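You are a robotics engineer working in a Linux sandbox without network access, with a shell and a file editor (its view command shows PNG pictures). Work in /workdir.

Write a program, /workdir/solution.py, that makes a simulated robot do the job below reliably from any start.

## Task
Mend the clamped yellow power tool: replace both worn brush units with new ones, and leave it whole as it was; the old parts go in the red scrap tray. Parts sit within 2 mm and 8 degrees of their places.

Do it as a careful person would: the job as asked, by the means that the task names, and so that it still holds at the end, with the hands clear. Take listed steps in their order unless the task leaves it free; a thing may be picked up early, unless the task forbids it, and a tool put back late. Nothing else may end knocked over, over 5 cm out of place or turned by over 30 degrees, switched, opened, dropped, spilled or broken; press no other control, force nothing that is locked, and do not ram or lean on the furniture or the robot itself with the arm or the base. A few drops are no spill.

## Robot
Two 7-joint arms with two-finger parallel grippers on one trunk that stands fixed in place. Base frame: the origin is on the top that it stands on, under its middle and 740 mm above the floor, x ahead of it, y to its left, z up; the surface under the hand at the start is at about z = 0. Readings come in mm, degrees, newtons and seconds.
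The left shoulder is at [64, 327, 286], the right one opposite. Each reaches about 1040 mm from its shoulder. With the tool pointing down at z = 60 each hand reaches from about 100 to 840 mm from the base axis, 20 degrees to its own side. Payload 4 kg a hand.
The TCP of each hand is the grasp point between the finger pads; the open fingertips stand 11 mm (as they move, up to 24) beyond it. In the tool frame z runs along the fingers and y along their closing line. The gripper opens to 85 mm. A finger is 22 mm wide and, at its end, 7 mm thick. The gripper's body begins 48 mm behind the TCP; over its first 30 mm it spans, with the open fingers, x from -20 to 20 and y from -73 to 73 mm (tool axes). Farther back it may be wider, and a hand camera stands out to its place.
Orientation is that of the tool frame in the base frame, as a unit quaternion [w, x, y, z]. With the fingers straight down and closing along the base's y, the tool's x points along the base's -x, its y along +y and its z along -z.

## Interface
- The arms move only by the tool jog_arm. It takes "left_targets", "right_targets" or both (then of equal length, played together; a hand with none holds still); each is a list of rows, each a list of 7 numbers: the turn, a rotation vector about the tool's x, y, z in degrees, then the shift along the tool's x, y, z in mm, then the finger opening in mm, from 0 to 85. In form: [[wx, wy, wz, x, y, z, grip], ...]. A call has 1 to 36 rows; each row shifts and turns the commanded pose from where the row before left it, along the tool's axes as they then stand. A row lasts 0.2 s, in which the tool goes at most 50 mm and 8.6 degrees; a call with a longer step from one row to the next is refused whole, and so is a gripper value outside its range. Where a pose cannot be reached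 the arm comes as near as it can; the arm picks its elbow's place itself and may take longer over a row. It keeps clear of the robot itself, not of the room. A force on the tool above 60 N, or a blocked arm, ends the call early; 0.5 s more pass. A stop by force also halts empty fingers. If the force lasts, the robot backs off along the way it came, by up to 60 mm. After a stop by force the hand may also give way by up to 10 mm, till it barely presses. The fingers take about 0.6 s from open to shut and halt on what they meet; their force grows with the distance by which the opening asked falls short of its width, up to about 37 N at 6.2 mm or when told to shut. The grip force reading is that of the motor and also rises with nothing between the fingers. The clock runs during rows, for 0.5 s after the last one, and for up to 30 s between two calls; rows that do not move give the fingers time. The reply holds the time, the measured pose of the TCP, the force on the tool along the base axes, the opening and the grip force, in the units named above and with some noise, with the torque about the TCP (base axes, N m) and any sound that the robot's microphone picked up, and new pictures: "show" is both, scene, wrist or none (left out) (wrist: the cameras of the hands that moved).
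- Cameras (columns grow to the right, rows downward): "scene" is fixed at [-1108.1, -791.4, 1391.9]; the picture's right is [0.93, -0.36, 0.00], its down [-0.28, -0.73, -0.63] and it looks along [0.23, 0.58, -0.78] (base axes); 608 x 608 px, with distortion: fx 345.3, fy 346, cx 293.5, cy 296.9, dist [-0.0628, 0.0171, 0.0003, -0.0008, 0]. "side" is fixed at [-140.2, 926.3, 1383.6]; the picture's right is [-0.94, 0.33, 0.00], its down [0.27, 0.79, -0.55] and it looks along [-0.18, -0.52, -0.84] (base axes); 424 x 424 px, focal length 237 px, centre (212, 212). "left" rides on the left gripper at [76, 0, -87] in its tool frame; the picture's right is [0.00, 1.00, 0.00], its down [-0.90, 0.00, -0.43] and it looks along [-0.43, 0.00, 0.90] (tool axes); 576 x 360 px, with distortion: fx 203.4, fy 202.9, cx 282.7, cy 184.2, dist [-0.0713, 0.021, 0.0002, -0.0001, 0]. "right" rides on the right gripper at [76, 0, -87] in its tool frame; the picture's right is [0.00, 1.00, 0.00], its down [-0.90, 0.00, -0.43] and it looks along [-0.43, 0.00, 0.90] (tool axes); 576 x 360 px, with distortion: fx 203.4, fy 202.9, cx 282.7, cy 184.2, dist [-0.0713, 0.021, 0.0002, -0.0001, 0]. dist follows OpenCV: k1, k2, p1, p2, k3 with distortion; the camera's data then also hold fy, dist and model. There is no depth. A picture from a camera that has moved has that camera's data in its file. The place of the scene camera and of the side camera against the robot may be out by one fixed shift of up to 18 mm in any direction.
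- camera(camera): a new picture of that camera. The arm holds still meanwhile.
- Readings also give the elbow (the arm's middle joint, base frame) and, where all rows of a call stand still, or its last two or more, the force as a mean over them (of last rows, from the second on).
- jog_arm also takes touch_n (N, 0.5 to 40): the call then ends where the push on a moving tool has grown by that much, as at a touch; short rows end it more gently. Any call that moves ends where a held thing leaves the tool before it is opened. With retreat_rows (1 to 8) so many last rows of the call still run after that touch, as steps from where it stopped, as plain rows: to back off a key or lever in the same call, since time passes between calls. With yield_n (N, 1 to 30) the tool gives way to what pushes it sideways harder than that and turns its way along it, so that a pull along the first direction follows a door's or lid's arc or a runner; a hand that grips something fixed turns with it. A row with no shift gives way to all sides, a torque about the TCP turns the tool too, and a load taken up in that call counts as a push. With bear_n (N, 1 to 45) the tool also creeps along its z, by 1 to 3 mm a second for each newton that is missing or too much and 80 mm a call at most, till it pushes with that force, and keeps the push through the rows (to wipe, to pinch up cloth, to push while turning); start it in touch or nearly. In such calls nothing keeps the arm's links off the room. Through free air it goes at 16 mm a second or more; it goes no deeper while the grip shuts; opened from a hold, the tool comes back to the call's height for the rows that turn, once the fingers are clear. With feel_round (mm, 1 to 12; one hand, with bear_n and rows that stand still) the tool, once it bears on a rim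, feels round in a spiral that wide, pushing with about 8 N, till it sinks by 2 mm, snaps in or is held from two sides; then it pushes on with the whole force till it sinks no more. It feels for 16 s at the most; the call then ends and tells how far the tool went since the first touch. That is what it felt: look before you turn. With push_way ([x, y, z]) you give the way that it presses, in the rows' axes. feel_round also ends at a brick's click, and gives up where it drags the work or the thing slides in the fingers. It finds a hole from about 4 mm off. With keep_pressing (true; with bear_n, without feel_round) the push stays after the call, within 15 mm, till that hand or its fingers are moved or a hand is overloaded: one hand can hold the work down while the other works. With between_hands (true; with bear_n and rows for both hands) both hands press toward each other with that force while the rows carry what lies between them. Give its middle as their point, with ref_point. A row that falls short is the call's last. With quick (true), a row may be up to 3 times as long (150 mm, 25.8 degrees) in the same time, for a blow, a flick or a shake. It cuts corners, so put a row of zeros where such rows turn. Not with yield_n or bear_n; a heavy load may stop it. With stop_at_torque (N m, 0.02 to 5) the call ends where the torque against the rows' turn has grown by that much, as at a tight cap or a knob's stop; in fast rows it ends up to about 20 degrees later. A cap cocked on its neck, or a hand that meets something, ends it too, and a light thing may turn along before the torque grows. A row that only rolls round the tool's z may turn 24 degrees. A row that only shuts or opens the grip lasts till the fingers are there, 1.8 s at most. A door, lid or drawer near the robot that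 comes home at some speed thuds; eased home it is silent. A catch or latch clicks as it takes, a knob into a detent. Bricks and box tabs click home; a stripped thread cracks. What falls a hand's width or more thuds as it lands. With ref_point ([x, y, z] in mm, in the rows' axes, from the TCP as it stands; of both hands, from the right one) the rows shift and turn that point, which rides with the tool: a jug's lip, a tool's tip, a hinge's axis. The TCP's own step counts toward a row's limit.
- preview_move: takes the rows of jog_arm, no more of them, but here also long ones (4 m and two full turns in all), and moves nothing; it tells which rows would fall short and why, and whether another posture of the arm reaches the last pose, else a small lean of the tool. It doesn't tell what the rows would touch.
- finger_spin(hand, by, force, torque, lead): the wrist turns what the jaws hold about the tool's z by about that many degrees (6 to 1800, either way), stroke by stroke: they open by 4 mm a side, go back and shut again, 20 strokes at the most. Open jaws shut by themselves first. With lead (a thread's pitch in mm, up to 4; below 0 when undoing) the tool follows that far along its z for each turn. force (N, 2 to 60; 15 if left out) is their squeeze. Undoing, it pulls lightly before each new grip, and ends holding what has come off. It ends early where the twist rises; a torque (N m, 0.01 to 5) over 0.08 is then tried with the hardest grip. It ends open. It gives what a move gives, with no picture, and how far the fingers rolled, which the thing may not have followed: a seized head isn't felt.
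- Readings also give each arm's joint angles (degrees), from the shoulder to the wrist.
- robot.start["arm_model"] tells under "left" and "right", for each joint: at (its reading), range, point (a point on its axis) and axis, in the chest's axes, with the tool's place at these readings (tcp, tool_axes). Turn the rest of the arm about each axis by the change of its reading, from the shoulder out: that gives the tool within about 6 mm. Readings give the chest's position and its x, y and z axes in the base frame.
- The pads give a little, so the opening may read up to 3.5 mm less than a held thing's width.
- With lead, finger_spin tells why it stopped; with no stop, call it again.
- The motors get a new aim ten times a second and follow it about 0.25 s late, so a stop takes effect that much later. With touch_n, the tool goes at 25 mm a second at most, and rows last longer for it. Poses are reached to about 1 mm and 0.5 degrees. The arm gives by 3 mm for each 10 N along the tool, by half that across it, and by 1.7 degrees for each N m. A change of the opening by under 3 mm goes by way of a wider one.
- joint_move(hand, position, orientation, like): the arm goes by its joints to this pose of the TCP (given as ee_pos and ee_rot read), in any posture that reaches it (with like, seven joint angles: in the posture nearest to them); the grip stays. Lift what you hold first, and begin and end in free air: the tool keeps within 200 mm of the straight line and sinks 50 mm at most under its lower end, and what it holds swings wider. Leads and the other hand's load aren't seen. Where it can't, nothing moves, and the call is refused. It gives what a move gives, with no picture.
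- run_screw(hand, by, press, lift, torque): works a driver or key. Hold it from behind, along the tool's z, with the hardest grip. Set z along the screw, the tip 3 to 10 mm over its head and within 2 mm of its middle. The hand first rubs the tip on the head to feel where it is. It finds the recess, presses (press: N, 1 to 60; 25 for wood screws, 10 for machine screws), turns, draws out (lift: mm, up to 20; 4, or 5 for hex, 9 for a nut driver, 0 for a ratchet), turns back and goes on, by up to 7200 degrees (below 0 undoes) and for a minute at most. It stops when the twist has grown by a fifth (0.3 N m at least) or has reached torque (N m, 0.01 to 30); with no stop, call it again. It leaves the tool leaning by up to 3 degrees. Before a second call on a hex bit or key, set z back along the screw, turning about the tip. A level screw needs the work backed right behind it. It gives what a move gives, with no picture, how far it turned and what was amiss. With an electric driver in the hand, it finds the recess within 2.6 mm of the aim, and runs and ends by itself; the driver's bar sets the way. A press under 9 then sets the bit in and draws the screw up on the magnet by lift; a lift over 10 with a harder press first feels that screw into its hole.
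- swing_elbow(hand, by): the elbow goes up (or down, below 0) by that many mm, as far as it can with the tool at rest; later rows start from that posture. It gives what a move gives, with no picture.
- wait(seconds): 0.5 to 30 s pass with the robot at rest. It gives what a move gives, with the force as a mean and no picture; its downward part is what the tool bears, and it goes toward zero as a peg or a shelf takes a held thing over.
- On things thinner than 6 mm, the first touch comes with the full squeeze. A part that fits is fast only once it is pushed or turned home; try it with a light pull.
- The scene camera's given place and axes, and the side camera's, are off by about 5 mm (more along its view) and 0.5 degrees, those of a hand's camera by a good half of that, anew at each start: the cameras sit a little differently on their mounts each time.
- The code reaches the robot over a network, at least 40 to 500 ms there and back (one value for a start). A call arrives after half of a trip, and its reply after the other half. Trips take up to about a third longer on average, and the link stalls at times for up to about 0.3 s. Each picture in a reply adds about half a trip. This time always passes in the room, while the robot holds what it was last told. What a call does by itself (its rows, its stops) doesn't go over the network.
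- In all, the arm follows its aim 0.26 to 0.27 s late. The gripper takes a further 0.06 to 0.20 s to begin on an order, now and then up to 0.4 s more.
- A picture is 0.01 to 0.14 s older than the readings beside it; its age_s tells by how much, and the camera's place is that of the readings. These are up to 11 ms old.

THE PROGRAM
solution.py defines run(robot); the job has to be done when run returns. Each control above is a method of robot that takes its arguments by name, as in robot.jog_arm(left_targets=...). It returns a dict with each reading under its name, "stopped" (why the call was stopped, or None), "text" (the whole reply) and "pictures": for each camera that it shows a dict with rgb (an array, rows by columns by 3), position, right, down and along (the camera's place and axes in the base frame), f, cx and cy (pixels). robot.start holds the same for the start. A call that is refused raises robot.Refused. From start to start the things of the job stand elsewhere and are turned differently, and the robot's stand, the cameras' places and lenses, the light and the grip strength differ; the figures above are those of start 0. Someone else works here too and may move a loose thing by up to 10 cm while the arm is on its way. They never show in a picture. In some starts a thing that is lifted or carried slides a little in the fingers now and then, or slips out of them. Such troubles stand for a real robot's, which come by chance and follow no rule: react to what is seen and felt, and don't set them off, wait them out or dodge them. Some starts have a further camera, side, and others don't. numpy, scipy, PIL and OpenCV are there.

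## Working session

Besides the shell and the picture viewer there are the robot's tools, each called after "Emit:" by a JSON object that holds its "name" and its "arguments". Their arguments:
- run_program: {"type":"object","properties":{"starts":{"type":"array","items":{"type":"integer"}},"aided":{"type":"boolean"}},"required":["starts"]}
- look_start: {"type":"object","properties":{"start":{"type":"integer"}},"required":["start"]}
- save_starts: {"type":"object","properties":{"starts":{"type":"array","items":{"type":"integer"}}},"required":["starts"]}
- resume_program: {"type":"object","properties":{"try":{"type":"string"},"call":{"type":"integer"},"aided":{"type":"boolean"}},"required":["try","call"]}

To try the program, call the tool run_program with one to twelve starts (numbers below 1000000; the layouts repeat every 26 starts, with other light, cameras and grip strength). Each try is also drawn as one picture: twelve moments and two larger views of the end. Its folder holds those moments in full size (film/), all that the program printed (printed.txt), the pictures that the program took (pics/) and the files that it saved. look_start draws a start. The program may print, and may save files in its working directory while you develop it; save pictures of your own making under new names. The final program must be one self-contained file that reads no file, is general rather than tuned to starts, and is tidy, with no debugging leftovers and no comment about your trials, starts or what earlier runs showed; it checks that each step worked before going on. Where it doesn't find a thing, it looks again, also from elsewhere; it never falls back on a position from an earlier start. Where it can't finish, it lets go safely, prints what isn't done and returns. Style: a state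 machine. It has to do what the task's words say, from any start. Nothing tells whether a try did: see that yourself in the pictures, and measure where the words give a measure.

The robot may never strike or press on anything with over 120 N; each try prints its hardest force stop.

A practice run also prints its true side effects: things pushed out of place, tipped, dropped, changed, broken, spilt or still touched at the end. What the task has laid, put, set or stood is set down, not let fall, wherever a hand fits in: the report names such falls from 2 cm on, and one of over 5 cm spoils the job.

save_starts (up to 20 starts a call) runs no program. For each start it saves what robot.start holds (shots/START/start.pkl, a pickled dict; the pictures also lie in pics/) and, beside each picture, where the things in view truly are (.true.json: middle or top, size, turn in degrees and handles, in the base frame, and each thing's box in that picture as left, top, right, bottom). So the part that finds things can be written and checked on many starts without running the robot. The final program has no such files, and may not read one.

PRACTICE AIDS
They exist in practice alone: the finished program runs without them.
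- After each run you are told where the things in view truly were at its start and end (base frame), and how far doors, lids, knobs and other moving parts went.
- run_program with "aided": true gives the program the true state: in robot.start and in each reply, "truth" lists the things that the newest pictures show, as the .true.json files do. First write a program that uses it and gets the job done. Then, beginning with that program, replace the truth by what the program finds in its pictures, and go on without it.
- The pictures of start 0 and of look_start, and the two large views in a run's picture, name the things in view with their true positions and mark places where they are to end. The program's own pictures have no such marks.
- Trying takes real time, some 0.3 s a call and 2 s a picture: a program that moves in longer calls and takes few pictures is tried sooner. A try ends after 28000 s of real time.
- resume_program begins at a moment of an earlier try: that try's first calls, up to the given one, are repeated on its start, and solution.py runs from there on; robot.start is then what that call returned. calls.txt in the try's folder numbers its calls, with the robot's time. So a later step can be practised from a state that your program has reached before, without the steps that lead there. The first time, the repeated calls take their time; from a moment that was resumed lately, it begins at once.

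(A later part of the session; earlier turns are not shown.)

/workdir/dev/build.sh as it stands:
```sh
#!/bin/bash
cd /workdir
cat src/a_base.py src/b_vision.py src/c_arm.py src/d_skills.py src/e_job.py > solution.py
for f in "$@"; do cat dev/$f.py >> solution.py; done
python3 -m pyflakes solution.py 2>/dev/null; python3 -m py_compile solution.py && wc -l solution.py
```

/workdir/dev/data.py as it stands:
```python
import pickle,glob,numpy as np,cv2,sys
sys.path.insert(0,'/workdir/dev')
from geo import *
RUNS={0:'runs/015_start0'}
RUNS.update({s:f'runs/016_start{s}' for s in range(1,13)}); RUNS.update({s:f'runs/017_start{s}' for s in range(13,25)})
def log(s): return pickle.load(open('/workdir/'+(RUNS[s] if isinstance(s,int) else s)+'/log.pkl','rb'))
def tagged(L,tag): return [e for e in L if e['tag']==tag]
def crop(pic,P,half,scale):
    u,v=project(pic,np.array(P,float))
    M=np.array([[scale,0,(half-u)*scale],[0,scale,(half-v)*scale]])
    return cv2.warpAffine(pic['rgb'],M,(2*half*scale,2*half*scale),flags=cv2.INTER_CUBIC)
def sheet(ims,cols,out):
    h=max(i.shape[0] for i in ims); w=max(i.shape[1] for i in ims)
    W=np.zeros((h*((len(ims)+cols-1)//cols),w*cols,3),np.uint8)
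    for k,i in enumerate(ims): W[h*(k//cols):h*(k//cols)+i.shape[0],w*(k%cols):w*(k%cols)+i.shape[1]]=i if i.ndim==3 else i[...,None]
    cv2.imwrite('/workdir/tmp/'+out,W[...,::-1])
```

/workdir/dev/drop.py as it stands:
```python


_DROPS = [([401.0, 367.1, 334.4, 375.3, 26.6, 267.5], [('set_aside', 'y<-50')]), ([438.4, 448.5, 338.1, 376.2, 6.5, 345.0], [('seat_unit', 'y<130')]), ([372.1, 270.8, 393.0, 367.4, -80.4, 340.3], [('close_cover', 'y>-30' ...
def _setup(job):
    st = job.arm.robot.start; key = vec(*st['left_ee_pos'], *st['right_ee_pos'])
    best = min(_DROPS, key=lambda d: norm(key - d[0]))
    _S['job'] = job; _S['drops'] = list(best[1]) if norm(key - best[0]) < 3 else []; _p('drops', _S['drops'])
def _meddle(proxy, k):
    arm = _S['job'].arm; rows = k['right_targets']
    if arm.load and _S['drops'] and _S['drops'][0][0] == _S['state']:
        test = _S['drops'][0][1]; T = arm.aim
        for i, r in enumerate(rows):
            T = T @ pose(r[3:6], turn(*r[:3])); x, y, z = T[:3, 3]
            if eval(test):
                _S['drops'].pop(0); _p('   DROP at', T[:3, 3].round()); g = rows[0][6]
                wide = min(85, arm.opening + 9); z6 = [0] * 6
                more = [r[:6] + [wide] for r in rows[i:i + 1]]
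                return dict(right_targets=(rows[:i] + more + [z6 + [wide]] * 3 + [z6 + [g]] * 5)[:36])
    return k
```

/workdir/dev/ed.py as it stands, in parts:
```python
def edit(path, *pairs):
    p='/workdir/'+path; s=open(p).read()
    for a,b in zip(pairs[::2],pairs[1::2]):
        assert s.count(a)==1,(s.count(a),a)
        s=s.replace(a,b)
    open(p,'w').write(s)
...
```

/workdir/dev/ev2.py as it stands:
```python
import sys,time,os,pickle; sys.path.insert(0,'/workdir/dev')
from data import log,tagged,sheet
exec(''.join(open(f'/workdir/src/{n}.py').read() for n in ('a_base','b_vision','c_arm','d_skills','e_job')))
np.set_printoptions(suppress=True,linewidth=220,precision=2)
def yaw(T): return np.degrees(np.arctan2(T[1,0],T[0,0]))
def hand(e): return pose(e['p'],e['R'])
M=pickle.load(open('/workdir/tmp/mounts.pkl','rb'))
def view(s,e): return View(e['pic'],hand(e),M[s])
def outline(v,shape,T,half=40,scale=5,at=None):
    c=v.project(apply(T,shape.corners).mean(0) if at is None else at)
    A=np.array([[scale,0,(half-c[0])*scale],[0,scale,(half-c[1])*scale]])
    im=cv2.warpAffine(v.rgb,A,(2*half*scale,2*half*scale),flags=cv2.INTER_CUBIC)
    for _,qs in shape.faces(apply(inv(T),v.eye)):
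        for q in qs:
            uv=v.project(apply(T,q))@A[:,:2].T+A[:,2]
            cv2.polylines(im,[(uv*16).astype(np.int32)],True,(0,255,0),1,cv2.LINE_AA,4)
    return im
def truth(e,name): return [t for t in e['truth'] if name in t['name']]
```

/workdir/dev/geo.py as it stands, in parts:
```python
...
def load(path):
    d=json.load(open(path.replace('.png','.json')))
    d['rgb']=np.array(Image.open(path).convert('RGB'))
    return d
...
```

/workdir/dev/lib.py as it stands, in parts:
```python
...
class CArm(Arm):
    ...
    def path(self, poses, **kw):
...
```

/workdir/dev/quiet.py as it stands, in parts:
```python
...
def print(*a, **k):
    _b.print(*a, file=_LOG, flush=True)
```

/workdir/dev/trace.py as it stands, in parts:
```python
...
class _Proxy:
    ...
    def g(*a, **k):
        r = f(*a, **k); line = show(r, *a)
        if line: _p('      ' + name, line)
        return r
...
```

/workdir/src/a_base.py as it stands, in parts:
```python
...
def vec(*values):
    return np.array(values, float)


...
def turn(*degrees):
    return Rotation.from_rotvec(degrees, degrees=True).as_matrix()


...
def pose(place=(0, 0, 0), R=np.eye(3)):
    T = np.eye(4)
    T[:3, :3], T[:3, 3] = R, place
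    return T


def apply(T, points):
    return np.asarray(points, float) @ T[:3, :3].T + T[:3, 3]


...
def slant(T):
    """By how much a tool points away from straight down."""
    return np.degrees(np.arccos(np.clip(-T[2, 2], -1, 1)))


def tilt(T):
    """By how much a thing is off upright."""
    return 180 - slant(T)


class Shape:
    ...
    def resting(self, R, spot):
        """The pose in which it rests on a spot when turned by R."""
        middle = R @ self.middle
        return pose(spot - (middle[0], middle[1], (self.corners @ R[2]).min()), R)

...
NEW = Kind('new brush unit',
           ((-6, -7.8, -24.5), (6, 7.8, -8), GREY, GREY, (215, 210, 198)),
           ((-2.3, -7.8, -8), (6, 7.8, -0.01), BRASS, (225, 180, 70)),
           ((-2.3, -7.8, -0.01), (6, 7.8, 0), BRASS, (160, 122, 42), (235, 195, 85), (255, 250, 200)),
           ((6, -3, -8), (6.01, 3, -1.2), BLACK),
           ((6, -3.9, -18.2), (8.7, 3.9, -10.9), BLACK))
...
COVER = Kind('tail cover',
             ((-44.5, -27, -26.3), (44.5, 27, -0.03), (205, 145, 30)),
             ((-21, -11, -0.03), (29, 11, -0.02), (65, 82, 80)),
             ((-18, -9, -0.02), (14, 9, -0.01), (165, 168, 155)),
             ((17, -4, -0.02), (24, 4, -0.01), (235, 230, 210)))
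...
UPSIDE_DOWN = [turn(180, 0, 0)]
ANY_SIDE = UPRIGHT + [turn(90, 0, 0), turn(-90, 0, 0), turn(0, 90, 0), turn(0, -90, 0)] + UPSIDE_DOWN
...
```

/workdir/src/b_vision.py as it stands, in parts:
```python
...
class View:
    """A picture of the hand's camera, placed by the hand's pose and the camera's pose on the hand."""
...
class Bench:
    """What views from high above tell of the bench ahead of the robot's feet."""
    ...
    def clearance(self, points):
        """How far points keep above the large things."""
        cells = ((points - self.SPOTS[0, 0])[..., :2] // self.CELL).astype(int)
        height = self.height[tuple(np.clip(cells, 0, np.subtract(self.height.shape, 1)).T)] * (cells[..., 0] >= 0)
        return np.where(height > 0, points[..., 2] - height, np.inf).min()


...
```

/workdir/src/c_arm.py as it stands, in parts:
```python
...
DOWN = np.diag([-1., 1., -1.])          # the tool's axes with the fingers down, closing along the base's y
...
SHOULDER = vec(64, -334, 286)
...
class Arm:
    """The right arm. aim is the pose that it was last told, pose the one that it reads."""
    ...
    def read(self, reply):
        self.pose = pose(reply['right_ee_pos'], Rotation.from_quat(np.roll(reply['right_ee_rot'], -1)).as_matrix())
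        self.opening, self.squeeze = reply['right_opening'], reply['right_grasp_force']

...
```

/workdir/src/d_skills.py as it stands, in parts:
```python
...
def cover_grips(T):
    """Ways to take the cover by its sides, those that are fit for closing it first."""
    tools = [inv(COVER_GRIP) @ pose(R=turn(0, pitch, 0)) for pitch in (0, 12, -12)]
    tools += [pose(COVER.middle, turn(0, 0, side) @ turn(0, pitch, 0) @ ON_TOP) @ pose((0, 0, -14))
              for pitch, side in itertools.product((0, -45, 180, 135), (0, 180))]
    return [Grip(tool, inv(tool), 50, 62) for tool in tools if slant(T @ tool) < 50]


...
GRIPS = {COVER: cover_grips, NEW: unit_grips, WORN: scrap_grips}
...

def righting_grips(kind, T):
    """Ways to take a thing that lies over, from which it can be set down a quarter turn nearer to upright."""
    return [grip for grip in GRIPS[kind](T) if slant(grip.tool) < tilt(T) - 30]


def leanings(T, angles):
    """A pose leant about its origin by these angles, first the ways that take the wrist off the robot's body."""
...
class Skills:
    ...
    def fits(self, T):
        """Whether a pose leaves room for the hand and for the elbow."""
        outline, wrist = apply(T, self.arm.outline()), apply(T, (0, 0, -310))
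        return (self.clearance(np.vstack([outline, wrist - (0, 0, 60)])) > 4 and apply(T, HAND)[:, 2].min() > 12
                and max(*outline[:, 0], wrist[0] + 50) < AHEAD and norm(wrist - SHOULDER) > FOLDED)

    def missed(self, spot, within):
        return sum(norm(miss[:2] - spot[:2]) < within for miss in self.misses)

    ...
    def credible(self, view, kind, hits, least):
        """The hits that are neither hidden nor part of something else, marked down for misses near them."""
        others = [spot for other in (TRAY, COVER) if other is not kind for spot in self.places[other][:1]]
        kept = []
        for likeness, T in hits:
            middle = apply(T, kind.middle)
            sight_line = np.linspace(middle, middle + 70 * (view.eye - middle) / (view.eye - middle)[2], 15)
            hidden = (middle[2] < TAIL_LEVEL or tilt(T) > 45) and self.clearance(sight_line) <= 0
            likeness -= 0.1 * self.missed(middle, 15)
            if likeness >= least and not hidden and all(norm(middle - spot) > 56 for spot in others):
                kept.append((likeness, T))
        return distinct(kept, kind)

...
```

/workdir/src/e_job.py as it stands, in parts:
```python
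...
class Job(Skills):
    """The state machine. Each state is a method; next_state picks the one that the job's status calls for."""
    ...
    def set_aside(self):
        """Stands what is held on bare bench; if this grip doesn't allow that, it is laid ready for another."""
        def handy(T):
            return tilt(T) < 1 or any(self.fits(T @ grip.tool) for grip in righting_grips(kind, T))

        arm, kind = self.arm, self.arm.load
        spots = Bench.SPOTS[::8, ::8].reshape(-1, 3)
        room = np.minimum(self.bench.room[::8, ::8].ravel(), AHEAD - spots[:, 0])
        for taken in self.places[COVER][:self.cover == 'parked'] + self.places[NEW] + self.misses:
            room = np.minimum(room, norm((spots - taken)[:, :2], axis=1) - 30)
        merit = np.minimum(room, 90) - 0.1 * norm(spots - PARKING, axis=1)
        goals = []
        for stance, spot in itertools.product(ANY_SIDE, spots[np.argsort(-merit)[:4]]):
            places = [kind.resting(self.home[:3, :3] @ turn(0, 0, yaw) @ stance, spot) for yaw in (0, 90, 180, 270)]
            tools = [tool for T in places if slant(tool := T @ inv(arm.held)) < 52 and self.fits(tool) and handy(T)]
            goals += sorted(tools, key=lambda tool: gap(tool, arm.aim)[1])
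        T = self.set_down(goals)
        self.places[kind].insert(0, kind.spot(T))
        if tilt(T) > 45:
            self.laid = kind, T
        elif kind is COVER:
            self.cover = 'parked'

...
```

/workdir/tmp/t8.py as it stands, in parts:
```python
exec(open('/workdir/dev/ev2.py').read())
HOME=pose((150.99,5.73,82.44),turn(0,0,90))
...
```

View /workdir/tmp/ud.png

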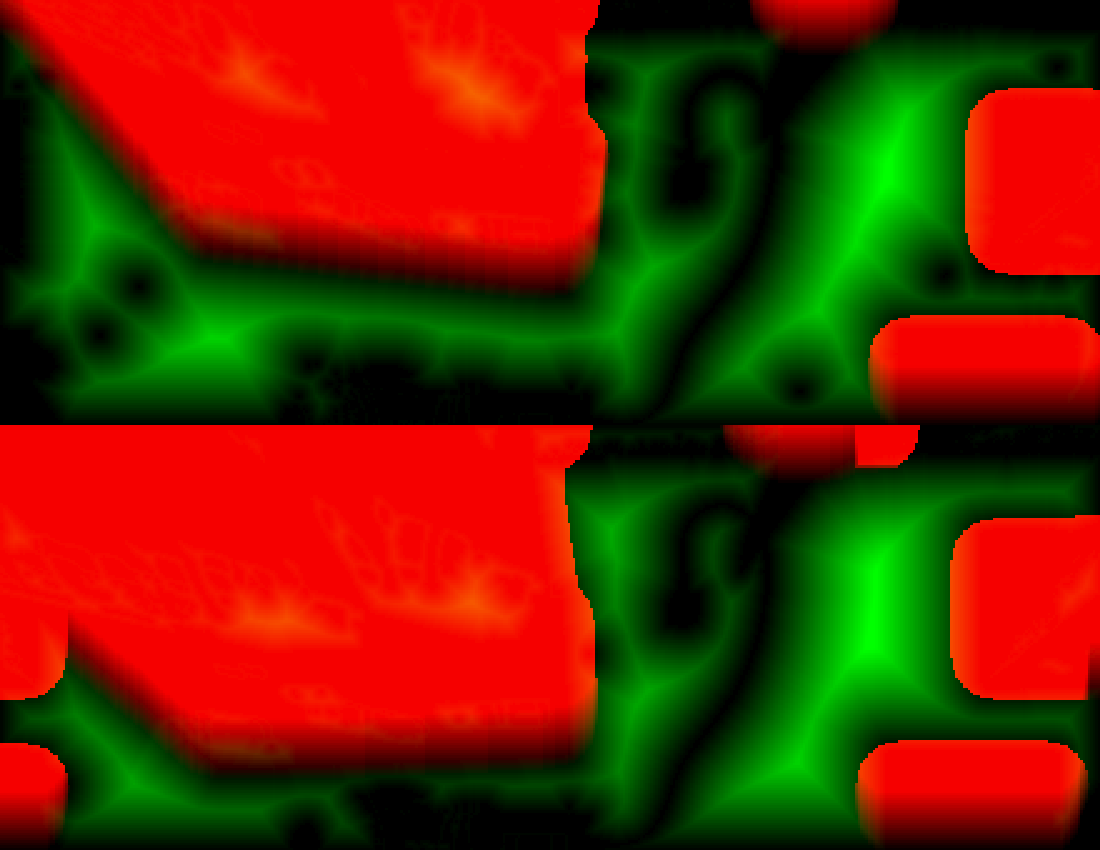

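```bash
cd /workdir; cat > /tmp/e1.py <<'E'
import sys; sys.path.insert(0,'/workdir/dev')
from ed import *
edit('src/d_skills.py',
'''def righting_grips(kind, T):
    """Ways to take a thing that lies over, from which it can be set down a quarter turn nearer to upright."""
    return [grip for grip in GRIPS[kind](T) if slant(grip.tool) < tilt(T) - 30]


''', '',
"itertools.product((0, -45, 180, 135), (0, 180))]", "itertools.product((0, -45, -90, 180, 135), (0, 180))]",
'''    def missed(self, spot, within):
''', '''    def better_grips(self, kind, T):
        """The grips on a thing that there is room for and that are nearer to its top than the last one."""
        return sorted((grip for grip in GRIPS[kind](T) if slant(grip.tool) < slant(self.arm.held) - 30
                       and self.fits(T @ grip.tool)), key=lambda grip: slant(grip.tool))

    def missed(self, spot, within):
''',
'''        """The hits that are neither hidden nor part of something else, marked down for misses near them."""
''', '''        """The hits that are not far off, hidden or part of something else, marked down for misses near them."""
''',
'''            likeness -= 0.1 * self.missed(middle, 15)
            if likeness >= least and not hidden and all(norm(middle - spot) > 56 for spot in others):
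''', '''            apart = all(norm(middle - spot) > 56 for spot in others)
            likeness -= 0.1 * self.missed(middle, 15)
            if likeness >= least and norm(middle) < 620 and apart and not hidden:
''')
edit('src/e_job.py',
'''        def handy(T):
            return tilt(T) < 1 or any(self.fits(T @ grip.tool) for grip in righting_grips(kind, T))

''', '',
'''        goals = []
        for stance, spot in itertools.product(ANY_SIDE, spots[np.argsort(-merit)[:4]]):
''', '''        in_view = (spot for spot in spots[np.argsort(-merit)] if self.fits(pose(spot + (35, 0, 95), DOWN)))
        goals = []
        for stance, spot in itertools.product(ANY_SIDE, itertools.islice(in_view, 4)):
''',
'''            tools = [tool for T in places if slant(tool := T @ inv(arm.held)) < 52 and self.fits(tool) and handy(T)]
''', '''            tools = [tool for T in places if slant(tool := T @ inv(arm.held)) < 52 and self.fits(tool)
                     and (tilt(T) < 1 or self.better_grips(kind, T))]
''',
"righting_grips(kind, T))", "self.better_grips(kind, T))")
E
python3 /tmp/e1.py; cat > /tmp/t15.py <<'E'
exec(open('/workdir/dev/ev2.py').read())
import glob
def mk(d):
    L=log(d); j=Job.__new__(Job); j.arm=Arm.__new__(Arm); j.arm.opening=57; j.arm.load=None
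    j.home=pose((151,5.7,82.4),turn(0,0,90)); vs=[View(e['pic'],hand(e),e['mount']) for e in L[:2]]; j.bench=Bench(vs,j.home); j.misses=[]; j.places={COVER:[],NEW:[]}; return j,L
class Stop(Exception): pass
def d_(T): return f'{T[:3,3].round()} z{T[:3,2].round(1)}'
for d in sorted(glob.glob('runs/023_*')+glob.glob('runs/024_*')):
    j,L=mk(d); a=j.arm
    def set_down(goals):
        if not goals: raise Stop
        a.aim=goals[0]; a.load=None; out.append(f'{goals[0][:2,3].round()}t{tilt(goals[0]@a.held):.0f}'); return goals[0]@a.held
    j.set_down=set_down
    line=d[5:]
    for kind,T0,lv in ((COVER,COVER.resting(np.eye(3),vec(0,0,0)),0),(COVER,COVER.resting(UPSIDE_DOWN[0],vec(0,0,0)),180),(NEW,NEW.resting(turn(0,90,0),vec(0,0,0)),90),(NEW,NEW.resting(turn(90,0,0),vec(0,0,0)),90)):
        out=[]; j.places[NEW]=[]; j.cover='astray' if kind is COVER else 'parked'
        if kind is NEW: j.places[COVER]=[park]
        a.opening=57 if kind is COVER else 16
        a.held=[g for g in GRIPS[kind](T0) if abs(slant(g.tool)-lv)<1][0].held; a.aim=pose((200,-50,100),turn(0,0,-90)@DOWN)
        try:
          for k in range(6):
            a.load=kind; j.laid=None; j.set_aside()
            if not j.laid: break
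            T=j.laid[1]; g=j.better_grips(kind,T)[0]; a.held=g.held; a.aim=T@g.tool; j.places[kind].pop(0); out.append(f'g{slant(g.tool):.0f}')
        except Stop: out.append('STOP')
        if lv==0: park=j.places[COVER][0]
        line+=' | '+' '.join(out)
    print(line.replace('. ',' ').replace('.]',']'))
E
time python3 /tmp/t15.py
```

```text
023_start0 | [ 318 -324]t0 | [ 318 -324]t180 g135 [ 318 -314]t90 g90 [ 318 -324]t90 g45 [ 318 -314]t0 | [ 414 -398]t90 g45 [ 390 -401]t0 | [ 415 -398]t90 g45 [ 389 -401]t0
023_start10 | [ 318 -324]t0 | [ 318 -324]t180 g135 [ 318 -314]t90 g90 [ 318 -324]t90 g45 [ 318 -314]t0 | [318 -82]t90 g45 [ 414 -377]t0 | [317 -82]t90 g45 [ 413 -377]t0
023_start11 | [ 318 -324]t0 | [ 318 -324]t180 g135 [ 318 -314]t90 g90 [ 318 -324]t90 g45 [ 318 -314]t0 | [ 414 -374]t90 g45 [ 414 -377]t0 | [ 415 -374]t90 g45 [ 413 -377]t0
023_start14 | [ 318 -324]t0 | [ 318 -324]t180 g135 [ 318 -314]t90 g90 [ 318 -324]t90 g45 [ 318 -314]t0 | [318 -82]t90 g45 [ 414 -377]t0 | [317 -82]t90 g45 [ 413 -377]t0
023_start2 | [ 318 -324]t0 | [ 318 -324]t180 g135 [ 318 -314]t90 g90 [ 318 -324]t90 g45 [ 318 -314]t0 | [ 414 -374]t90 g45 [ 414 -377]t0 | [ 415 -374]t90 g45 [ 413 -377]t0
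023_start20 | [ 318 -324]t0 | [ 318 -324]t180 g135 [ 318 -314]t90 g90 [ 318 -324]t90 g45 [ 318 -314]t0 | [ 414 -374]t90 g45 [ 414 -377]t0 | [ 415 -374]t90 g45 [ 413 -377]t0
023_start21 | [ 318 -324]t0 | [ 318 -324]t180 g135 [ 318 -314]t90 g90 [ 318 -324]t90 g45 [ 318 -314]t0 | [ 414 -374]t90 g45 [ 414 -377]t0 | [ 415 -374]t90 g45 [ 413 -377]t0
023_start4 | [ 318 -324]t0 | [ 318 -324]t180 g135 [ 318 -314]t90 g90 [ 318 -324]t90 g45 [ 318 -314]t0 | [ 414 -374]t90 g45 [ 414 -377]t0 | [ 415 -374]t90 g45 [ 413 -377]t0
023_start5 | [ 318 -324]t0 | [ 318 -324]t180 g135 [ 318 -314]t90 g90 [ 318 -324]t90 g45 [ 318 -314]t0 | [320 -84]t90 g46 [ 414 -375]t0 | [320 -83]t90 g45 [ 413 -377]t0
023_start7 | [ 318 -324]t0 | [ 318 -324]t180 g135 [ 318 -314]t90 g90 [ 318 -324]t90 g45 [ 318 -314]t0 | [ 414 -374]t90 g45 [ 414 -377]t0 | [ 415 -374]t90 g45 [ 413 -377]t0
023_start8 | [ 318 -348]t0 | [ 318 -348]t180 g135 [ 318 -338]t90 g90 [ 318 -348]t90 g45 [ 294 -314]t0 | [ 414 -398]t90 g45 [ 414 -377]t0 | [ 415 -398]t90 g45 [ 413 -377]t0
023_start9 | [ 318 -324]t0 | [ 318 -324]t180 g135 [ 318 -314]t90 g90 [ 318 -324]t90 g45 [ 294 -314]t0 | [ 414 -398]t90 g45 [ 414 -377]t0 | [ 415 -398]t90 g45 [ 413 -377]t0
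024_start1 | [ 318 -324]t0 | [ 318 -324]t180 g135 [ 318 -314]t90 g90 [ 318 -324]t90 g45 [ 318 -314]t0 | [ 414 -374]t90 g45 [ 414 -377]t0 | [ 415 -374]t90 g45 [ 413 -377]t0
024_start12 | [ 318 -324]t0 | [ 318 -324]t180 g135 [ 318 -314]t90 g90 [ 318 -324]t90 g45 [ 294 -314]t0 | [294 -82]t90 g46 [ 414 -375]t0 | [293 -82]t90 g46 [ 413 -375]t0
024_start13 | [ 318 -324]t0 | [ 318 -324]t180 g135 [ 318 -314]t90 g90 [ 318 -324]t90 g45 [ 318 -314]t0 | [ 414 -374]t90 g45 [ 414 -377]t0 | [ 415 -374]t90 g45 [ 413 -377]t0
024_start15 | [ 318 -324]t0 | [ 318 -324]t180 g135 [ 318 -314]t90 g90 [ 318 -324]t90 g45 [ 318 -314]t0 | [ 414 -374]t90 g45 [ 414 -377]t0 | [ 415 -374]t90 g45 [ 413 -377]t0
024_start17 | [ 318 -324]t0 | [ 318 -324]t180 g135 [ 318 -314]t90 g90 [ 318 -324]t90 g45 [ 318 -314]t0 | [ 414 -398]t90 g45 [ 414 -377]t0 | [ 415 -398]t90 g45 [ 413 -377]t0
024_start18 | [ 318 -324]t0 | [ 318 -324]t180 g135 [ 318 -314]t90 g90 [ 318 -324]t90 g45 [ 318 -314]t0 | [318 -82]t90 g45 [ 414 -377]t0 | [317 -82]t90 g45 [ 413 -377]t0
024_start19 | [ 318 -324]t0 | STOP | [ 414 -374]t90 g45 [ 414 -377]t0 | [ 415 -374]t90 g45 [ 413 -377]t0
024_start22 | [ 318 -348]t0 | [ 318 -348]t180 g135 [ 318 -338]t90 g90 [ 318 -348]t90 g45 [ 294 -314]t0 | [ 414 -398]t90 g45 [ 414 -401]t0 | [ 415 -398]t90 g45 [ 413 -401]t0
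024_start23 | [ 318 -324]t0 | [ 318 -324]t180 g135 [ 318 -314]t90 g90 [ 318 -324]t90 g45 [ 294 -314]t0 | [318 -82]t90 g45 [ 414 -377]t0 | [317 -82]t90 g45 [ 413 -377]t0
024_start24 | [ 318 -324]t0 | [ 318 -324]t180 g135 [ 318 -314]t90 g90 [ 318 -324]t90 g45 [ 318 -314]t0 | [318 -82]t90 g45 [ 414 -377]t0 | [317 -82]t90 g45 [ 413 -377]t0
024_start25 | [ 318 -324]t0 | [ 318 -324]t180 g135 [ 318 -314]t90 g90 [ 318 -324]t90 g45 [ 294 -314]t0 | [ 414 -374]t90 g45 [ 414 -377]t0 | [ 415 -374]t90 g45 [ 413 -377]t0
024_start3 | [ 318 -324]t0 | [ 318 -324]t180 g135 [ 318 -314]t90 g90 [ 318 -324]t90 g45 [ 318 -314]t0 | [ 414 -374]t90 g45 [ 414 -377]t0 | [ 415 -374]t90 g45 [ 413 -377]t0
real	0m18.395s
user	0m17.352s
sys	0m1.030s
```

```bash
cd /workdir; python3 dev/mkdrop.py "{22:[('set_aside','y<-50')], 2:[('seat_unit','y<130')]}"; dev/build.sh trace drop
```

```text
1293 solution.py
```

Emit:
{"name": "run_program", "arguments": {"starts": [22,2], "aided": true}}

```text
start 22: the program ran to its end; ended at 527 s after 280 calls; force stops 0; side effects: none; picture: runs/030_start22/film.png
truly, at the start (base frame, mm): tail cover middle [151.0, 5.0, 68.0], turned -90.0 degrees; scrap tray top [31.0, -210.0, 4.0], turned -93.0 degrees; grinder leaflet middle [426.0, 178.0, 133.0], turned -97.0 degrees; loose mains plug middle [427.0, -160.0, 12.0], turned -90.0 degrees; black mains lead middle [377.0, -194.0, 8.0]
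truly, at the end (base frame, mm): tail cover middle [318.0, -347.0, 45.0], turned -89.0 degrees; worn brush unit middle [168.0, 17.0, 59.0], turned -90.0 degrees; worn brush unit middle [134.0, 17.0, 59.0], turned 90.0 degrees; scrap tray top [31.0, -210.0, 4.0], turned -93.0 degrees; grinder leaflet middle [426.0, 178.0, 133.0], turned -97.0 degrees; black mains lead middle [377.0, -194.0, 8.0]; loose mains plug middle [427.0, -160.0, 12.0], turned -90.0 degrees; spares tray middle [-1.0, 176.0, 4.0], turned -88.0 degrees; red scrap tray middle [31.0, -210.0, 11.0], turned -93.0 degrees
set_aside: the tail cover has left the fingers
take_again: the place is out of reach
fetch_cover: the tail cover is not where it was seen
fetch_cover: no tail cover is to be seen
fetch_cover: the tail cover is not where it was seen
fetch_cover: the tail cover is not where it was seen
fetch_cover: no tail cover is to be seen
Not done: 2 worn unit(s) not in the scrap tray; 2 new unit(s) not seated; the cover is not shut

start 2: the program ran to its end; ended at 790 s after 510 calls; force stops 0; side effects: none; picture: runs/030_start2/film.png
truly, at the start (base frame, mm): tail cover middle [151.0, 5.0, 68.0], turned -90.0 degrees; scrap tray top [31.0, -210.0, 4.0], turned -93.0 degrees; grinder leaflet middle [343.0, 188.0, 133.0], turned -87.0 degrees; loose mains plug middle [427.0, -160.0, 12.0], turned -90.0 degrees; black mains lead middle [377.0, -194.0, 8.0]; stator middle [208.0, 645.0, 33.0], turned -90.0 degrees
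truly, at the end (base frame, mm): new brush unit middle [74.0, 236.0, 8.0], turned -161.0 degrees; new brush unit middle [168.0, 17.0, 59.0], turned -90.0 degrees; tail cover middle [317.0, -324.0, 12.0], turned -179.0 degrees; worn brush unit middle [50.0, -218.0, 17.0], turned -93.0 degrees; worn brush unit middle [20.0, -220.0, 17.0], turned 86.0 degrees; scrap tray top [31.0, -210.0, 4.0], turned -93.0 degrees; grinder leaflet middle [343.0, 188.0, 133.0], turned -87.0 degrees; black mains lead middle [377.0, -194.0, 8.0]; loose mains plug middle [427.0, -160.0, 12.0], turned -90.0 degrees; stator middle [208.0, 645.0, 33.0], turned -90.0 degrees; spares tray middle [3.0, 206.0, 4.0], turned -80.0 degrees; red scrap tray middle [31.0, -210.0, 11.0], turned -93.0 degrees
seat_unit: the new brush unit has left the fingers
fetch_unit: the place is out of reach
fetch_unit: the place is out of reach
fetch_unit: the place is out of reach
fetch_unit: the place is out of reach
fetch_unit: no new brush unit is to be seen
fetch_unit: no new brush unit is to be seen
Not done: 1 new unit(s) not seated; the cover is not shut
```

```bash
cd /workdir; n=$(grep -n DROP runs/030_start22/log.txt | cut -d: -f1); sed -n "$((n+20)),+45p" runs/030_start22/log.txt | cut -c1-250 | grep -v "^   #.* n[23]  "; n=$(grep -n DROP runs/030_start2/log.txt | cut -d: -f1); sed -n "$((n)),+40p" runs/030_start2/log.txt | cut -c1-250 | grep -v "^   #.* n[23]  "
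```

```text
      suggested tail cover [257. -56.]
   #62 t118 n7  [291.8 -55.3 220.1] yaw 180.0 z[-0. -0. -1.] f [-0.1, 0.3, -0.6] open 41.8 0.1  
   #63 t124 n27 {'touch_n': 8} [291.7 -56.7  94.1] yaw 180.0 z[-0. -0. -1.] f [-0.3, 0.4, -0.5] open 41.8 0.0  
   look 14 | tail [257.0, -54.0, 12.0] y-140.0 t180 | red  [31.0, -210.0, 11.0] y-93.0 t0
      match tail cover 0.76 [256.5 -52.5  -0. ] yaw 45.0 z[ 0. -0. -1.]
   #66 t126 n4  [291.7 -55.6 110. ] yaw 180.0 z[ 0. -0. -1.] f [0.3, 0.0, -0.2] open 41.8 0.0  
   #68 t131 n10  [256.6 -52.6 109.6] yaw -135.3 z[-0.01  0.   -1.  ] f [-0.5, 0.1, 0.3] open 71.3 0.1  
   #69 t133 n9 {'touch_n': 8} [256.4 -52.2  70.8] yaw -135.1 z[-0. -0. -1.] f [0.6, -0.5, 0.6] open 71.3 0.1  
   look 15 | tail [257.0, -54.0, 12.0] y-140.0 t180 | worn [168.0, 17.0, 59.0] y-90.0 t0 | worn [134.0, 17.0, 59.0] y90.0 t0 | red  [31.0, -210.0, 11.0] y-93.0 t0
      match tail cover 0.75 [259.8 -55.7  -0. ] yaw -140.0 z[-0.  0. -1.]
      fit 2v [256.3 -54.5  -0. ] yaw -139.9 z[-0.  0. -1.] q 0.70 moved [1.8 3.2 0. ]
   #72 t139 n13 {'touch_n': 4} [256.6 -54.6  27.9] yaw -139.8 z[ 0.  0. -1.] f [-0.4, 0.7, 0.5] open 71.3 0.1  
   look 16 | tail [257.0, -54.0, 12.0] y-140.0 t180 | worn [168.0, 17.0, 59.0] y-90.0 t0 | red  [31.0, -210.0, 11.0] y-93.0 t0
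      fit 1v [256.  -54.6  -0. ] yaw 40.0 z[-0.  0. -1.] q 0.77 moved [-0.3 -0.1  0. ]
   #76 t144 n5  [256.4 -54.7  41.6] yaw -139.8 z[ 0.  0. -1.] f [0.0, 0.0, -0.5] open 57.6 40.0  
== set_aside cover=astray ['worn', 'worn'] scrapped=0 real 177 new [[-5,152],[-4,197]] scra[[30,-211]]
   #78 t147 n7  [256.7 -54.1 110.7] yaw -139.8 z[ 0.  0. -1.] f [-0.1, -0.5, -0.6] open 57.6 39.7  
   #79 t151 n13  [ 318.1 -348.5  110.7] yaw -89.9 z[-0. -0. -1.] f [0.8, -0.5, 0.0] open 57.6 40.1  
   #80 t154 n14 {'touch_n': 8} [ 317.9 -347.5   49.7] yaw -89.8 z[-0. -0. -1.] f [0.0, 0.8, -0.4] open 57.6 39.6  
   #81 t157 n16 {'touch_n': 3} [ 318.1 -347.2   27.9] yaw -89.7 z[-0.  0. -1.] f [0.3, 0.4, -0.2] open 57.6 39.5 stopped in row 10 (right hand): the forc 
   #83 t161 n6  [ 318.2 -347.8   58.6] yaw -89.8 z[-0.  0. -1.] f [0.2, -0.6, -0.6] open 73.6 0.0  
== take_again cover=astray ['worn', 'worn'] scrapped=0 real 193 tail[[318,-348]] new [[-5,152],[-4,197]] scra[[30,-211]]
   #85 t163 n6  [ 318.  -347.9  110.2] yaw -89.8 z[-0.  0. -1.] f [-0.8, -1.3, -0.7] open 73.6 0.0  
   #87 t167 n10  [ 318.2 -338.2  110.1] yaw -90.0 z[ 0.   -0.71 -0.71] f [0.4, 0.0, -0.1] open 72.3 0.1  
   #88 t171 n15 {'touch_n': 8} [ 318.9 -339.3   43.1] yaw -90.0 z[ 0.   -0.71 -0.71] f [-0.8, -0.2, -0.3] open 72.3 0.0  
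   #89 t173 n6 {'touch_n': 4} [ 318.3 -338.2   23.2] yaw -90.0 z[ 0.   -0.71 -0.71] f [0.5, 0.9, -0.3] open 72.3 0.1  
   #92 t177 n5  [ 317.9 -338.2   37. ] yaw -90.0 z[ 0.   -0.71 -0.71] f [-0.2, -0.6, -0.7] open 58.1 39.4  
== set_aside cover=astray ['worn', 'worn'] scrapped=0 real 211 new [[-5,152],[-4,197]] scra[[30,-211]]
   #94 t180 n7  [ 318.  -338.6  110.3] yaw -89.9 z[ 0.   -0.71 -0.71] f [0.2, -0.3, -0.5] open 58.1 38.8  
   #95 t186 n27  [ 318.4 -338.4  109.4] yaw 89.9 z[ 0.   -0.71 -0.71] f [0.5, -1.4, -1.0] open 58.1 39.5  
   #96 t188 n8 {'touch_n': 8} [ 318.2 -338.7   75.9] yaw 90.0 z[ 0.   -0.71 -0.71] f [-0.1, -0.8, -0.7] open 58.1 39.8  
   #97 t191 n16 {'touch_n': 3} [ 317.6 -337.9   52.7] yaw 90.1 z[ 0.   -0.7  -0.71] f [0.6, 0.3, 1.3] open 58.1 39.5 stopped in row 11 (right hand): the forc 
   #99 t195 n6  [ 318.3 -316.8   73.4] yaw 90.0 z[ 0.   -0.71 -0.71] f [0.9, -0.6, -0.6] open 74.9 0.1  
== take_again cover=astray ['worn', 'worn'] scrapped=0 real 235 tail[[318,-348]] new [[-5,152],[-4,197]] scra[[30,-211]]
   #101 t197 n6  [ 317.7 -316.6  109.7] yaw 90.1 z[ 0.   -0.71 -0.7 ] f [-0.2, -0.3, -1.0] open 74.9 0.1  
   #103 t205 n28  [ 318.4 -347.9  110.1] yaw -89.5 z[-0. -0. -1.] f [-0.7, -0.6, 0.3] open 72.8 0.0  
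   DROP at [118. 122. 170.]
   #127 t246 n12  [117.1 121.6 170.1] yaw -175.8 z[-0.  0. -1.] f [-0.3, 0.4, 0.1] open 4.1 0.2  heard: thud
== check_pockets cover=parked ['empty', 'empty'] scrapped=2 real 316 tail[[318,-324]] new [[113,121],[0,227]] scra[[29,-212]]
   #129 t250 n17  [150.6 -28.1 170.7] yaw 89.5 z[-0. -0. -1.] f [-0.7, -0.3, 0.2] open 4.1 0.0  
   #130 t252 n6 {'touch_n': 8} [150.5 -29.2 150.3] yaw 89.6 z[-0. -0. -1.] f [0.5, -0.4, -0.1] open 4.1 0.0  
   look 20 | tail [317.0, -324.0, 12.0] y-179.0 t0 | red  [31.0, -210.0, 11.0] y-93.0 t0
      content empty
      content empty
== fetch_unit cover=parked ['empty', 'empty'] scrapped=2 real 324 tail[[318,-324]] new [[113,121],[0,227]] scra[[29,-212]]
   #133 t256 n9  [ 86.4 113.  149.8] yaw 87.7 z[ 0.26 -0.26 -0.93] f [0.3, -0.3, 0.1] open 4.1 0.0  
   #134 t259 n12 {'touch_n': 8} [ 86.9 113.1  96.9] yaw 87.7 z[ 0.26 -0.26 -0.93] f [-0.1, 0.8, 0.8] open 4.1 0.2  
   look 21 | tail [317.0, -324.0, 12.0] y-179.0 t0 | red  [31.0, -210.0, 11.0] y-93.0 t0
      match new brush unit 
      match new brush unit 
   #137 t267 n8  [ 87.2 113.1 220.6] yaw 87.7 z[ 0.26 -0.27 -0.93] f [-0.4, -0.3, 0.2] open 4.1 0.1  
   #138 t271 n16  [147.7 122.2 220.3] yaw 179.9 z[ 0. -0. -1.] f [0.6, 0.5, -0.2] open 4.1 0.0  
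   look 22 | new  [74.0, 236.0, 8.0] y-161.0 t90 | new  [-1.0, 228.0, 17.0] y-76.0 t0 | tail [317.0, -324.0, 12.0] y-179.0 t0 | worn [50.0, -218.0, 17.0] y-93.0 t0 | worn [20.0, -220.0, 17.0] y86.0 t0 | red  [31.0, -210.0, 11.0] y-93.0 t0
      scan new brush unit 0.62 [133. 120.] | 0.61 [ 79. 236.] | 0.58 [182. -49.] | 0.57 [ 268. -286.] | 0.54 [185. 121.] | 0.53 [305. 326.]
      suggested new brush unit [ 79. 235.]
   #141 t279 n8  [ 87.8 208.1 219.7] yaw 177.9 z[ 0.27  0.26 -0.93] f [-0.2, 0.9, -1.0] open 4.1 0.0  
   #142 t283 n26 {'touch_n': 8} [ 88.1 208.9 137.9] yaw 177.8 z[ 0.26  0.26 -0.93] f [-0.9, -0.3, 1.0] open 4.1 0.5 stopped in row 19 (right hand): the forc 
   #143 t286 n10  [ 88.  207.4 219.1] yaw 177.8 z[ 0.26  0.26 -0.93] f [-0.4, 0.1, -0.1] open 4.1 0.1  
      previews refused 1 right hand would fall short: row 7, 8, 9, 10, 11, 12, 13, 14, 15, 16, 17, 18, 19 (row 7: the arm would meet the other arm; short by 5.0 mm and 2.0 degrees; no c
   #146 t289 n7  [  9.  200.3 218.2] yaw 177.7 z[ 0.27  0.27 -0.93] f [0.1, 0.2, 0.4] open 4.1 0.0  
   #147 t295 n26 {'touch_n': 8} [  9.7 200.8  95.7] yaw 177.7 z[ 0.27  0.27 -0.93] f [1.3, 0.5, 0.3] open 4.1 0.0  
   look 23 | new  [74.0, 236.0, 8.0] y-161.0 t90 | new  [-1.0, 228.0, 17.0] y-76.0 t0 | tail [317.0, -324.0, 12.0] y-179.0 t0 | red  [31.0, -210.0, 11.0] y-93.0 t0
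      match new brush unit 0.79 [  1.7 228.7  24.5] yaw -165.0 z[0. 0. 1.]
   #151 t303 n8  [  4.8 229.6  96.1] yaw -165.1 z[ 0.  0. -1.] f [0.0, 0.1, -0.1] open 32.0 0.0  
   #152 t306 n9 {'touch_n': 8} [  3.6 229.9  59.8] yaw -165.1 z[ 0.  0. -1.] f [0.1, 1.5, 0.4] open 32.0 0.1  
   look 24 | new  [74.0, 236.0, 8.0] y-161.0 t90 | new  [-1.0, 228.0, 17.0] y-76.0 t0 | tail [317.0, -324.0, 12.0] y-179.0 t0 | red  [31.0, -210.0, 11.0] y-93.0 t0
      match new brush unit 0.83 [  1.5 229.5  24.5] yaw -160.0 z[0. 0. 1.]
      fit 2v [  1.3 228.4  26.4] yaw -166.5 z[0. 0. 1.] q 0.89 moved [0.5 1.1 1.9]
   #155 t312 n6 {'touch_n': 4} [  4.2 229.   42. ] yaw -166.4 z[ 0.  0. -1.] f [0.3, -0.3, -0.6] open 32.0 0.1  
   look 25 | new  [74.0, 236.0, 8.0] y-161.0 t90 | new  [-1.0, 228.0, 17.0] y-76.0 t0 | tail [317.0, -324.0, 12.0] y-179.0 t0 | red  [31.0, -210.0, 11.0] y-93.0 t0
      fit 1v [  1.5 228.3  26.4] yaw -165.9 z[0. 0. 1.] q 0.80 moved [-0.1  0.1  0. ]
   #159 t317 n5  [  4.7 228.1  56.3] yaw -166.4 z[ 0.  0. -1.] f [-0.9, 0.5, -0.9] open 16.0 27.7  
== seat_unit cover=parked ['empty', 'empty'] scrapped=2 real 411 tail[[318,-324]] scra[[29,-212]]
```

```bash
cd /workdir; n=$(grep -n "#103 " runs/030_start22/log.txt | cut -d: -f1); sed -n "$((n)),+40p" runs/030_start22/log.txt | cut -c1-330 
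```

```text
   #103 t205 n28  [ 318.4 -347.9  110.1] yaw -89.5 z[-0. -0. -1.] f [-0.7, -0.6, 0.3] open 72.8 0.0  
   #104 t208 n8 {'touch_n': 8} [ 317.5 -348.4   78.5] yaw -89.5 z[-0. -0. -1.] f [0.0, -0.4, -0.5] open 72.8 0.0  
   #105 t210 n6 {'touch_n': 4} [ 318.5 -348.4   58.4] yaw -89.8 z[-0. -0. -1.] f [-0.3, 0.8, -0.2] open 72.8 0.1  
   #106 t211 n3  [ 318.3 -348.5   58.5] yaw -89.8 z[-0. -0. -1.] f [0.3, 0.3, 1.5] open 60.6 38.7  
   #107 t212 n2  [ 318.3 -348.4   58.5] yaw -89.8 z[-0. -0. -1.] f [0.5, -0.3, 0.6] open 60.0 39.4  
   #108 t214 n5  [ 318.3 -348.5   72.2] yaw -89.8 z[-0. -0. -1.] f [-0.5, -0.2, -0.4] open 60.0 39.1  
== set_aside cover=astray ['worn', 'worn'] scrapped=0 real 257 new [[-5,152],[-4,197]] scra[[30,-211]]
   #110 t217 n10  [ 318.3 -348.8  253.8] yaw -89.8 z[-0. -0. -1.] f [0.4, -0.2, 0.0] open 60.0 39.1  
   #111 t226 n27  [ 318.  -348.   254.2] yaw 89.8 z[-0. -0. -1.] f [-0.4, -0.7, -0.7] open 59.6 39.1  
   #112 t234 n36 {'touch_n': 8} [ 318.4 -348.5   80.1] yaw 89.8 z[-0. -0. -1.] f [0.1, -0.6, -1.0] open 59.6 39.7  
   #113 t236 n16 {'touch_n': 3} [ 318.2 -348.2   59.3] yaw 90.0 z[ 0. -0. -1.] f [1.2, 0.2, 1.8] open 59.2 39.4 stopped in row 9 (right hand): the force 
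   #114 t238 n3  [ 318.2 -348.3   59.3] yaw 90.0 z[ 0. -0. -1.] f [0.7, -0.8, -0.2] open 75.1 0.0  
   #115 t240 n6  [ 317.8 -348.5   89. ] yaw 90.0 z[ 0. -0. -1.] f [-0.4, -0.6, -0.2] open 75.1 0.1  
== take_again cover=astray ['worn', 'worn'] scrapped=0 real 303 tail[[318,-348]] new [[-5,152],[-4,197]] scra[[30,-211]]
== retreat cover=astray ['worn', 'worn'] scrapped=0 real 304 tail[[318,-348]] new [[-5,152],[-4,197]] scra[[30,-211]]
      previews refused 1 right hand would fall short: row 18, 19 (row 18: joint 6, 7 at its end (1 is at the shoulder); short by 12.0 mm and 0.0 degrees; another posture of the arm reac
   #118 t242 n5  [ 318.4 -348.7  110.2] yaw 90.0 z[ 0. -0. -1.] f [-0.6, -0.4, 0.0] open 75.1 0.2  
   #119 t246 n16  [291.5 -56.6 110.5] yaw -179.7 z[-0.  0. -1.] f [0.7, 0.1, -0.4] open 75.1 0.0  
   #120 t248 n5 {'touch_n': 8} [291.  -56.4  94.8] yaw -179.7 z[-0. -0. -1.] f [-0.6, -0.5, 0.8] open 75.1 0.1  
== fetch_cover cover=astray ['worn', 'worn'] scrapped=0 real 311 tail[[318,-348]] new [[-5,152],[-4,197]] scra[[30,-211]]
   #122 t250 n4  [290.5 -56.7 110.8] yaw -179.7 z[-0.  0. -1.] f [-0.1, 0.0, -0.2] open 75.1 0.1  
   #123 t253 n13  [ 352.6 -348.1  110. ] yaw 179.9 z[-0.  0. -1.] f [0.2, -0.1, 0.4] open 75.1 0.1  
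   #124 t255 n5 {'touch_n': 8} [ 352.  -348.3   95.5] yaw 179.9 z[-0. -0. -1.] f [0.2, 0.5, 1.8] open 75.1 0.1  
   look 17 | tail [318.0, -347.0, 45.0] y-89.0 t90
      match tail cover 0.64 [ 348.6 -343.7   -0. ] yaw 165.0 z[ 0.  0. -1.]
   #127 t257 n4  [ 351.8 -348.4  110.5] yaw 179.9 z[-0. -0. -1.] f [0.9, 0.5, -0.2] open 75.1 0.1  
   #128 t258 n3  [ 351.8 -348.5  110.4] yaw 179.9 z[-0. -0. -1.] f [0.3, 0.0, 0.4] open 72.6 0.1  
   #129 t264 n25  [ 349.1 -343.8  110.4] yaw -15.2 z[ 0.  0. -1.] f [-0.1, 0.0, 0.3] open 72.6 0.0  
   #130 t267 n9 {'touch_n': 8} [ 348.4 -344.2   72.6] yaw -14.8 z[ 0.  0. -1.] f [0.3, 0.4, -0.9] open 72.6 0.0  
   look 18 | tail [318.0, -347.0, 45.0] y-89.0 t90
      match tail cover 
== fetch_cover cover=astray ['worn', 'worn'] scrapped=0 real 333 tail[[349,-344]] new [[-5,152],[-4,197]] scra[[30,-211]]
   #133 t269 n6  [ 348.5 -343.6  110.3] yaw -14.8 z[ 0.  0. -1.] f [-0.6, 0.2, 0.4] open 72.6 0.1  
   #134 t275 n25  [ 383.8 -343.6  109.2] yaw 179.9 z[ 0.   -0.01 -1.  ] f [-0.8, 0.0, 0.5] open 72.6 0.2  
   #135 t277 n5 {'touch_n': 8} [ 383.8 -343.7   95. ] yaw 179.9 z[ 0. -0. -1.] f [-0.3, 0.5, -0.7] open 72.6 0.0  
   look 19 | tail [318.0, -347.0, 45.0] y-89.0 t90
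      match tail cover 
      match tail cover 0.49 [ 344.6 -347.6   -0. ] yaw 0.0 z[ 0. -0. -1.]
   #138 t280 n8  [ 383.9 -343.1  220.1] yaw -180.0 z[ 0. -0. -1.] f [-0.2, 0.3, -0.1] open 72.6 0.0  
   look 20 | tail [318.0, -347.0, 45.0] y-89.0 t90
      scan tail cover 
```

```bash
cd /workdir; cat > /tmp/t16.py <<'E'
exec(open('/workdir/dev/ev2.py').read())
def mk(d):
    L=log(d); j=Job.__new__(Job); j.arm=Arm.__new__(Arm); j.arm.opening=57; j.arm.load=None
    j.home=pose((151,5.7,82.4),turn(0,0,90)); vs=[View(e['pic'],hand(e),e['mount']) for e in L[:2]]; j.bench=Bench(vs,j.home); j.misses=[]; j.places={COVER:[],NEW:[]}; return j,L
j,L=mk('runs/030_start22')
for st in ANY_SIDE[3:5]:
  for y in (0,90,180,270):
    T=COVER.resting(turn(0,0,90+y)@st,vec(318,-348,0))
    for g in cover_grips(T):
        if slant(g.tool)<60:
            r=[]
            for j.arm.opening in (60,75):
                tool=T@g.tool; o=apply(tool,j.arm.outline()); w=apply(tool,(0,0,-310))
                r.append((bool(j.fits(tool)),round(j.clearance(o),1),round(j.clearance((w-(0,0,60))[None]),1),round(norm(w-SHOULDER))))
            print(y,tool[:3,2],tool[:3,0],r)
E
python3 /tmp/t16.py
```

```text
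0 [-0.   -0.71 -0.71] [ 0.    0.71 -0.71] [(True, np.float64(186.2), np.float64(196.0), 333), (True, np.float64(186.2), np.float64(196.0), 333)]
90 [ 0.71 -0.   -0.71] [-0.71  0.   -0.71] [(False, np.float64(-215.8), np.float64(329.5), 31), (False, np.float64(-215.8), np.float64(329.5), 31)]
180 [ 0.    0.71 -0.71] [-0.   -0.71 -0.71] [(False, np.float64(-215.8), np.float64(562.8), 352), (False, np.float64(-215.8), np.float64(562.8), 352)]
270 [-0.71  0.   -0.71] [ 0.71 -0.   -0.71] [(False, np.float64(281.5), np.float64(487.4), 483), (False, np.float64(281.5), np.float64(487.4), 483)]
0 [ 0.    0.71 -0.71] [-0.   -0.71 -0.71] [(False, np.float64(-215.8), np.float64(562.8), 352), (False, np.float64(-215.8), np.float64(562.8), 352)]
90 [-0.71 -0.   -0.71] [ 0.71 -0.   -0.71] [(False, np.float64(281.5), np.float64(487.4), 483), (False, np.float64(281.5), np.float64(487.4), 483)]
180 [-0.   -0.71 -0.71] [ 0.    0.71 -0.71] [(True, np.float64(186.2), np.float64(196.0), 333), (True, np.float64(186.2), np.float64(196.0), 333)]
270 [ 0.71 -0.   -0.71] [-0.71  0.   -0.71] [(False, np.float64(-215.8), np.float64(329.5), 31), (False, np.float64(-215.8), np.float64(329.5), 31)]
```

```bash
cd /workdir; python3 -c "
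import pickle
s=pickle.load(open('shots/22/start.pkl','rb'))
for j in s['arm_model']['right']['joints'] if isinstance(s['arm_model']['right'],dict) and 'joints' in s['arm_model']['right'] else [s['arm_model']['right']]: print(j)
"; sed -n '88,118p' runs/030_start22/calls.txt | cut -c1-200
```

```text
{'at': [47.01, 24.67, -2.06, 82.24, 0.9, 73.11, 130.84], 'range': [[-175.0, 175.0], [-126.0, 126.0], [-175.0, 175.0], [2.0, 145.0], [-175.0, 175.0], [-117.0, 117.0], [-175.0, 175.0]], 'point': [[60.0, -330.0, -128.3], [63.9, -333.7, 0.0], [128.5, -273.8, 191.2], [183.5, -205.4, 382.5], [309.2, -50.3, 322.0], [375.4, 26.4, 291.2], [375.3, 26.5, 123.8]], 'axis': [[0.0, 0.0, 1.0], [-0.7315, 0.6819, 0.0], [-0.2846, -0.3053, -0.9087], [-0.7533, 0.6576, 0.015], [-0.626, -0.7237, 0.2906], [-0.7563, 0.6542, -0.0001], [-0.0001, 0.0001, 1.0]], 'slides': [False, False, False, False, False, False, False], 'tcp': [375.3, 26.5, -18.3], 'tool_axes': [[-1.0, 0.0002, -0.0001], [0.0002, 1.0, -0.0001], [0.0001, -0.0001, -1.0]]}
88 170.7 s jog_arm
89 172.7 s jog_arm
90 174.4 s jog_arm
91 175.6 s jog_arm
92 177.3 s jog_arm
93 177.6 s preview_move
94 179.7 s jog_arm
95 185.8 s jog_arm
96 188.2 s jog_arm
97 191.0 s jog_arm
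98 193.0 s jog_arm
99 194.9 s jog_arm
100 195.2 s preview_move
101 197.1 s jog_arm
102 199.0 s jog_arm
103 205.3 s jog_arm
104 207.7 s jog_arm
105 209.6 s jog_arm
106 211.3 s jog_arm
107 212.5 s jog_arm
108 214.2 s jog_arm
109 214.5 s preview_move
110 217.2 s jog_arm
111 226.0 s jog_arm
112 234.0 s jog_arm
113 236.5 s jog_arm
114 238.1 s jog_arm
115 240.0 s jog_arm
116 240.2 s preview_move
117 240.5 s preview_move
118 242.2 s jog_arm
```

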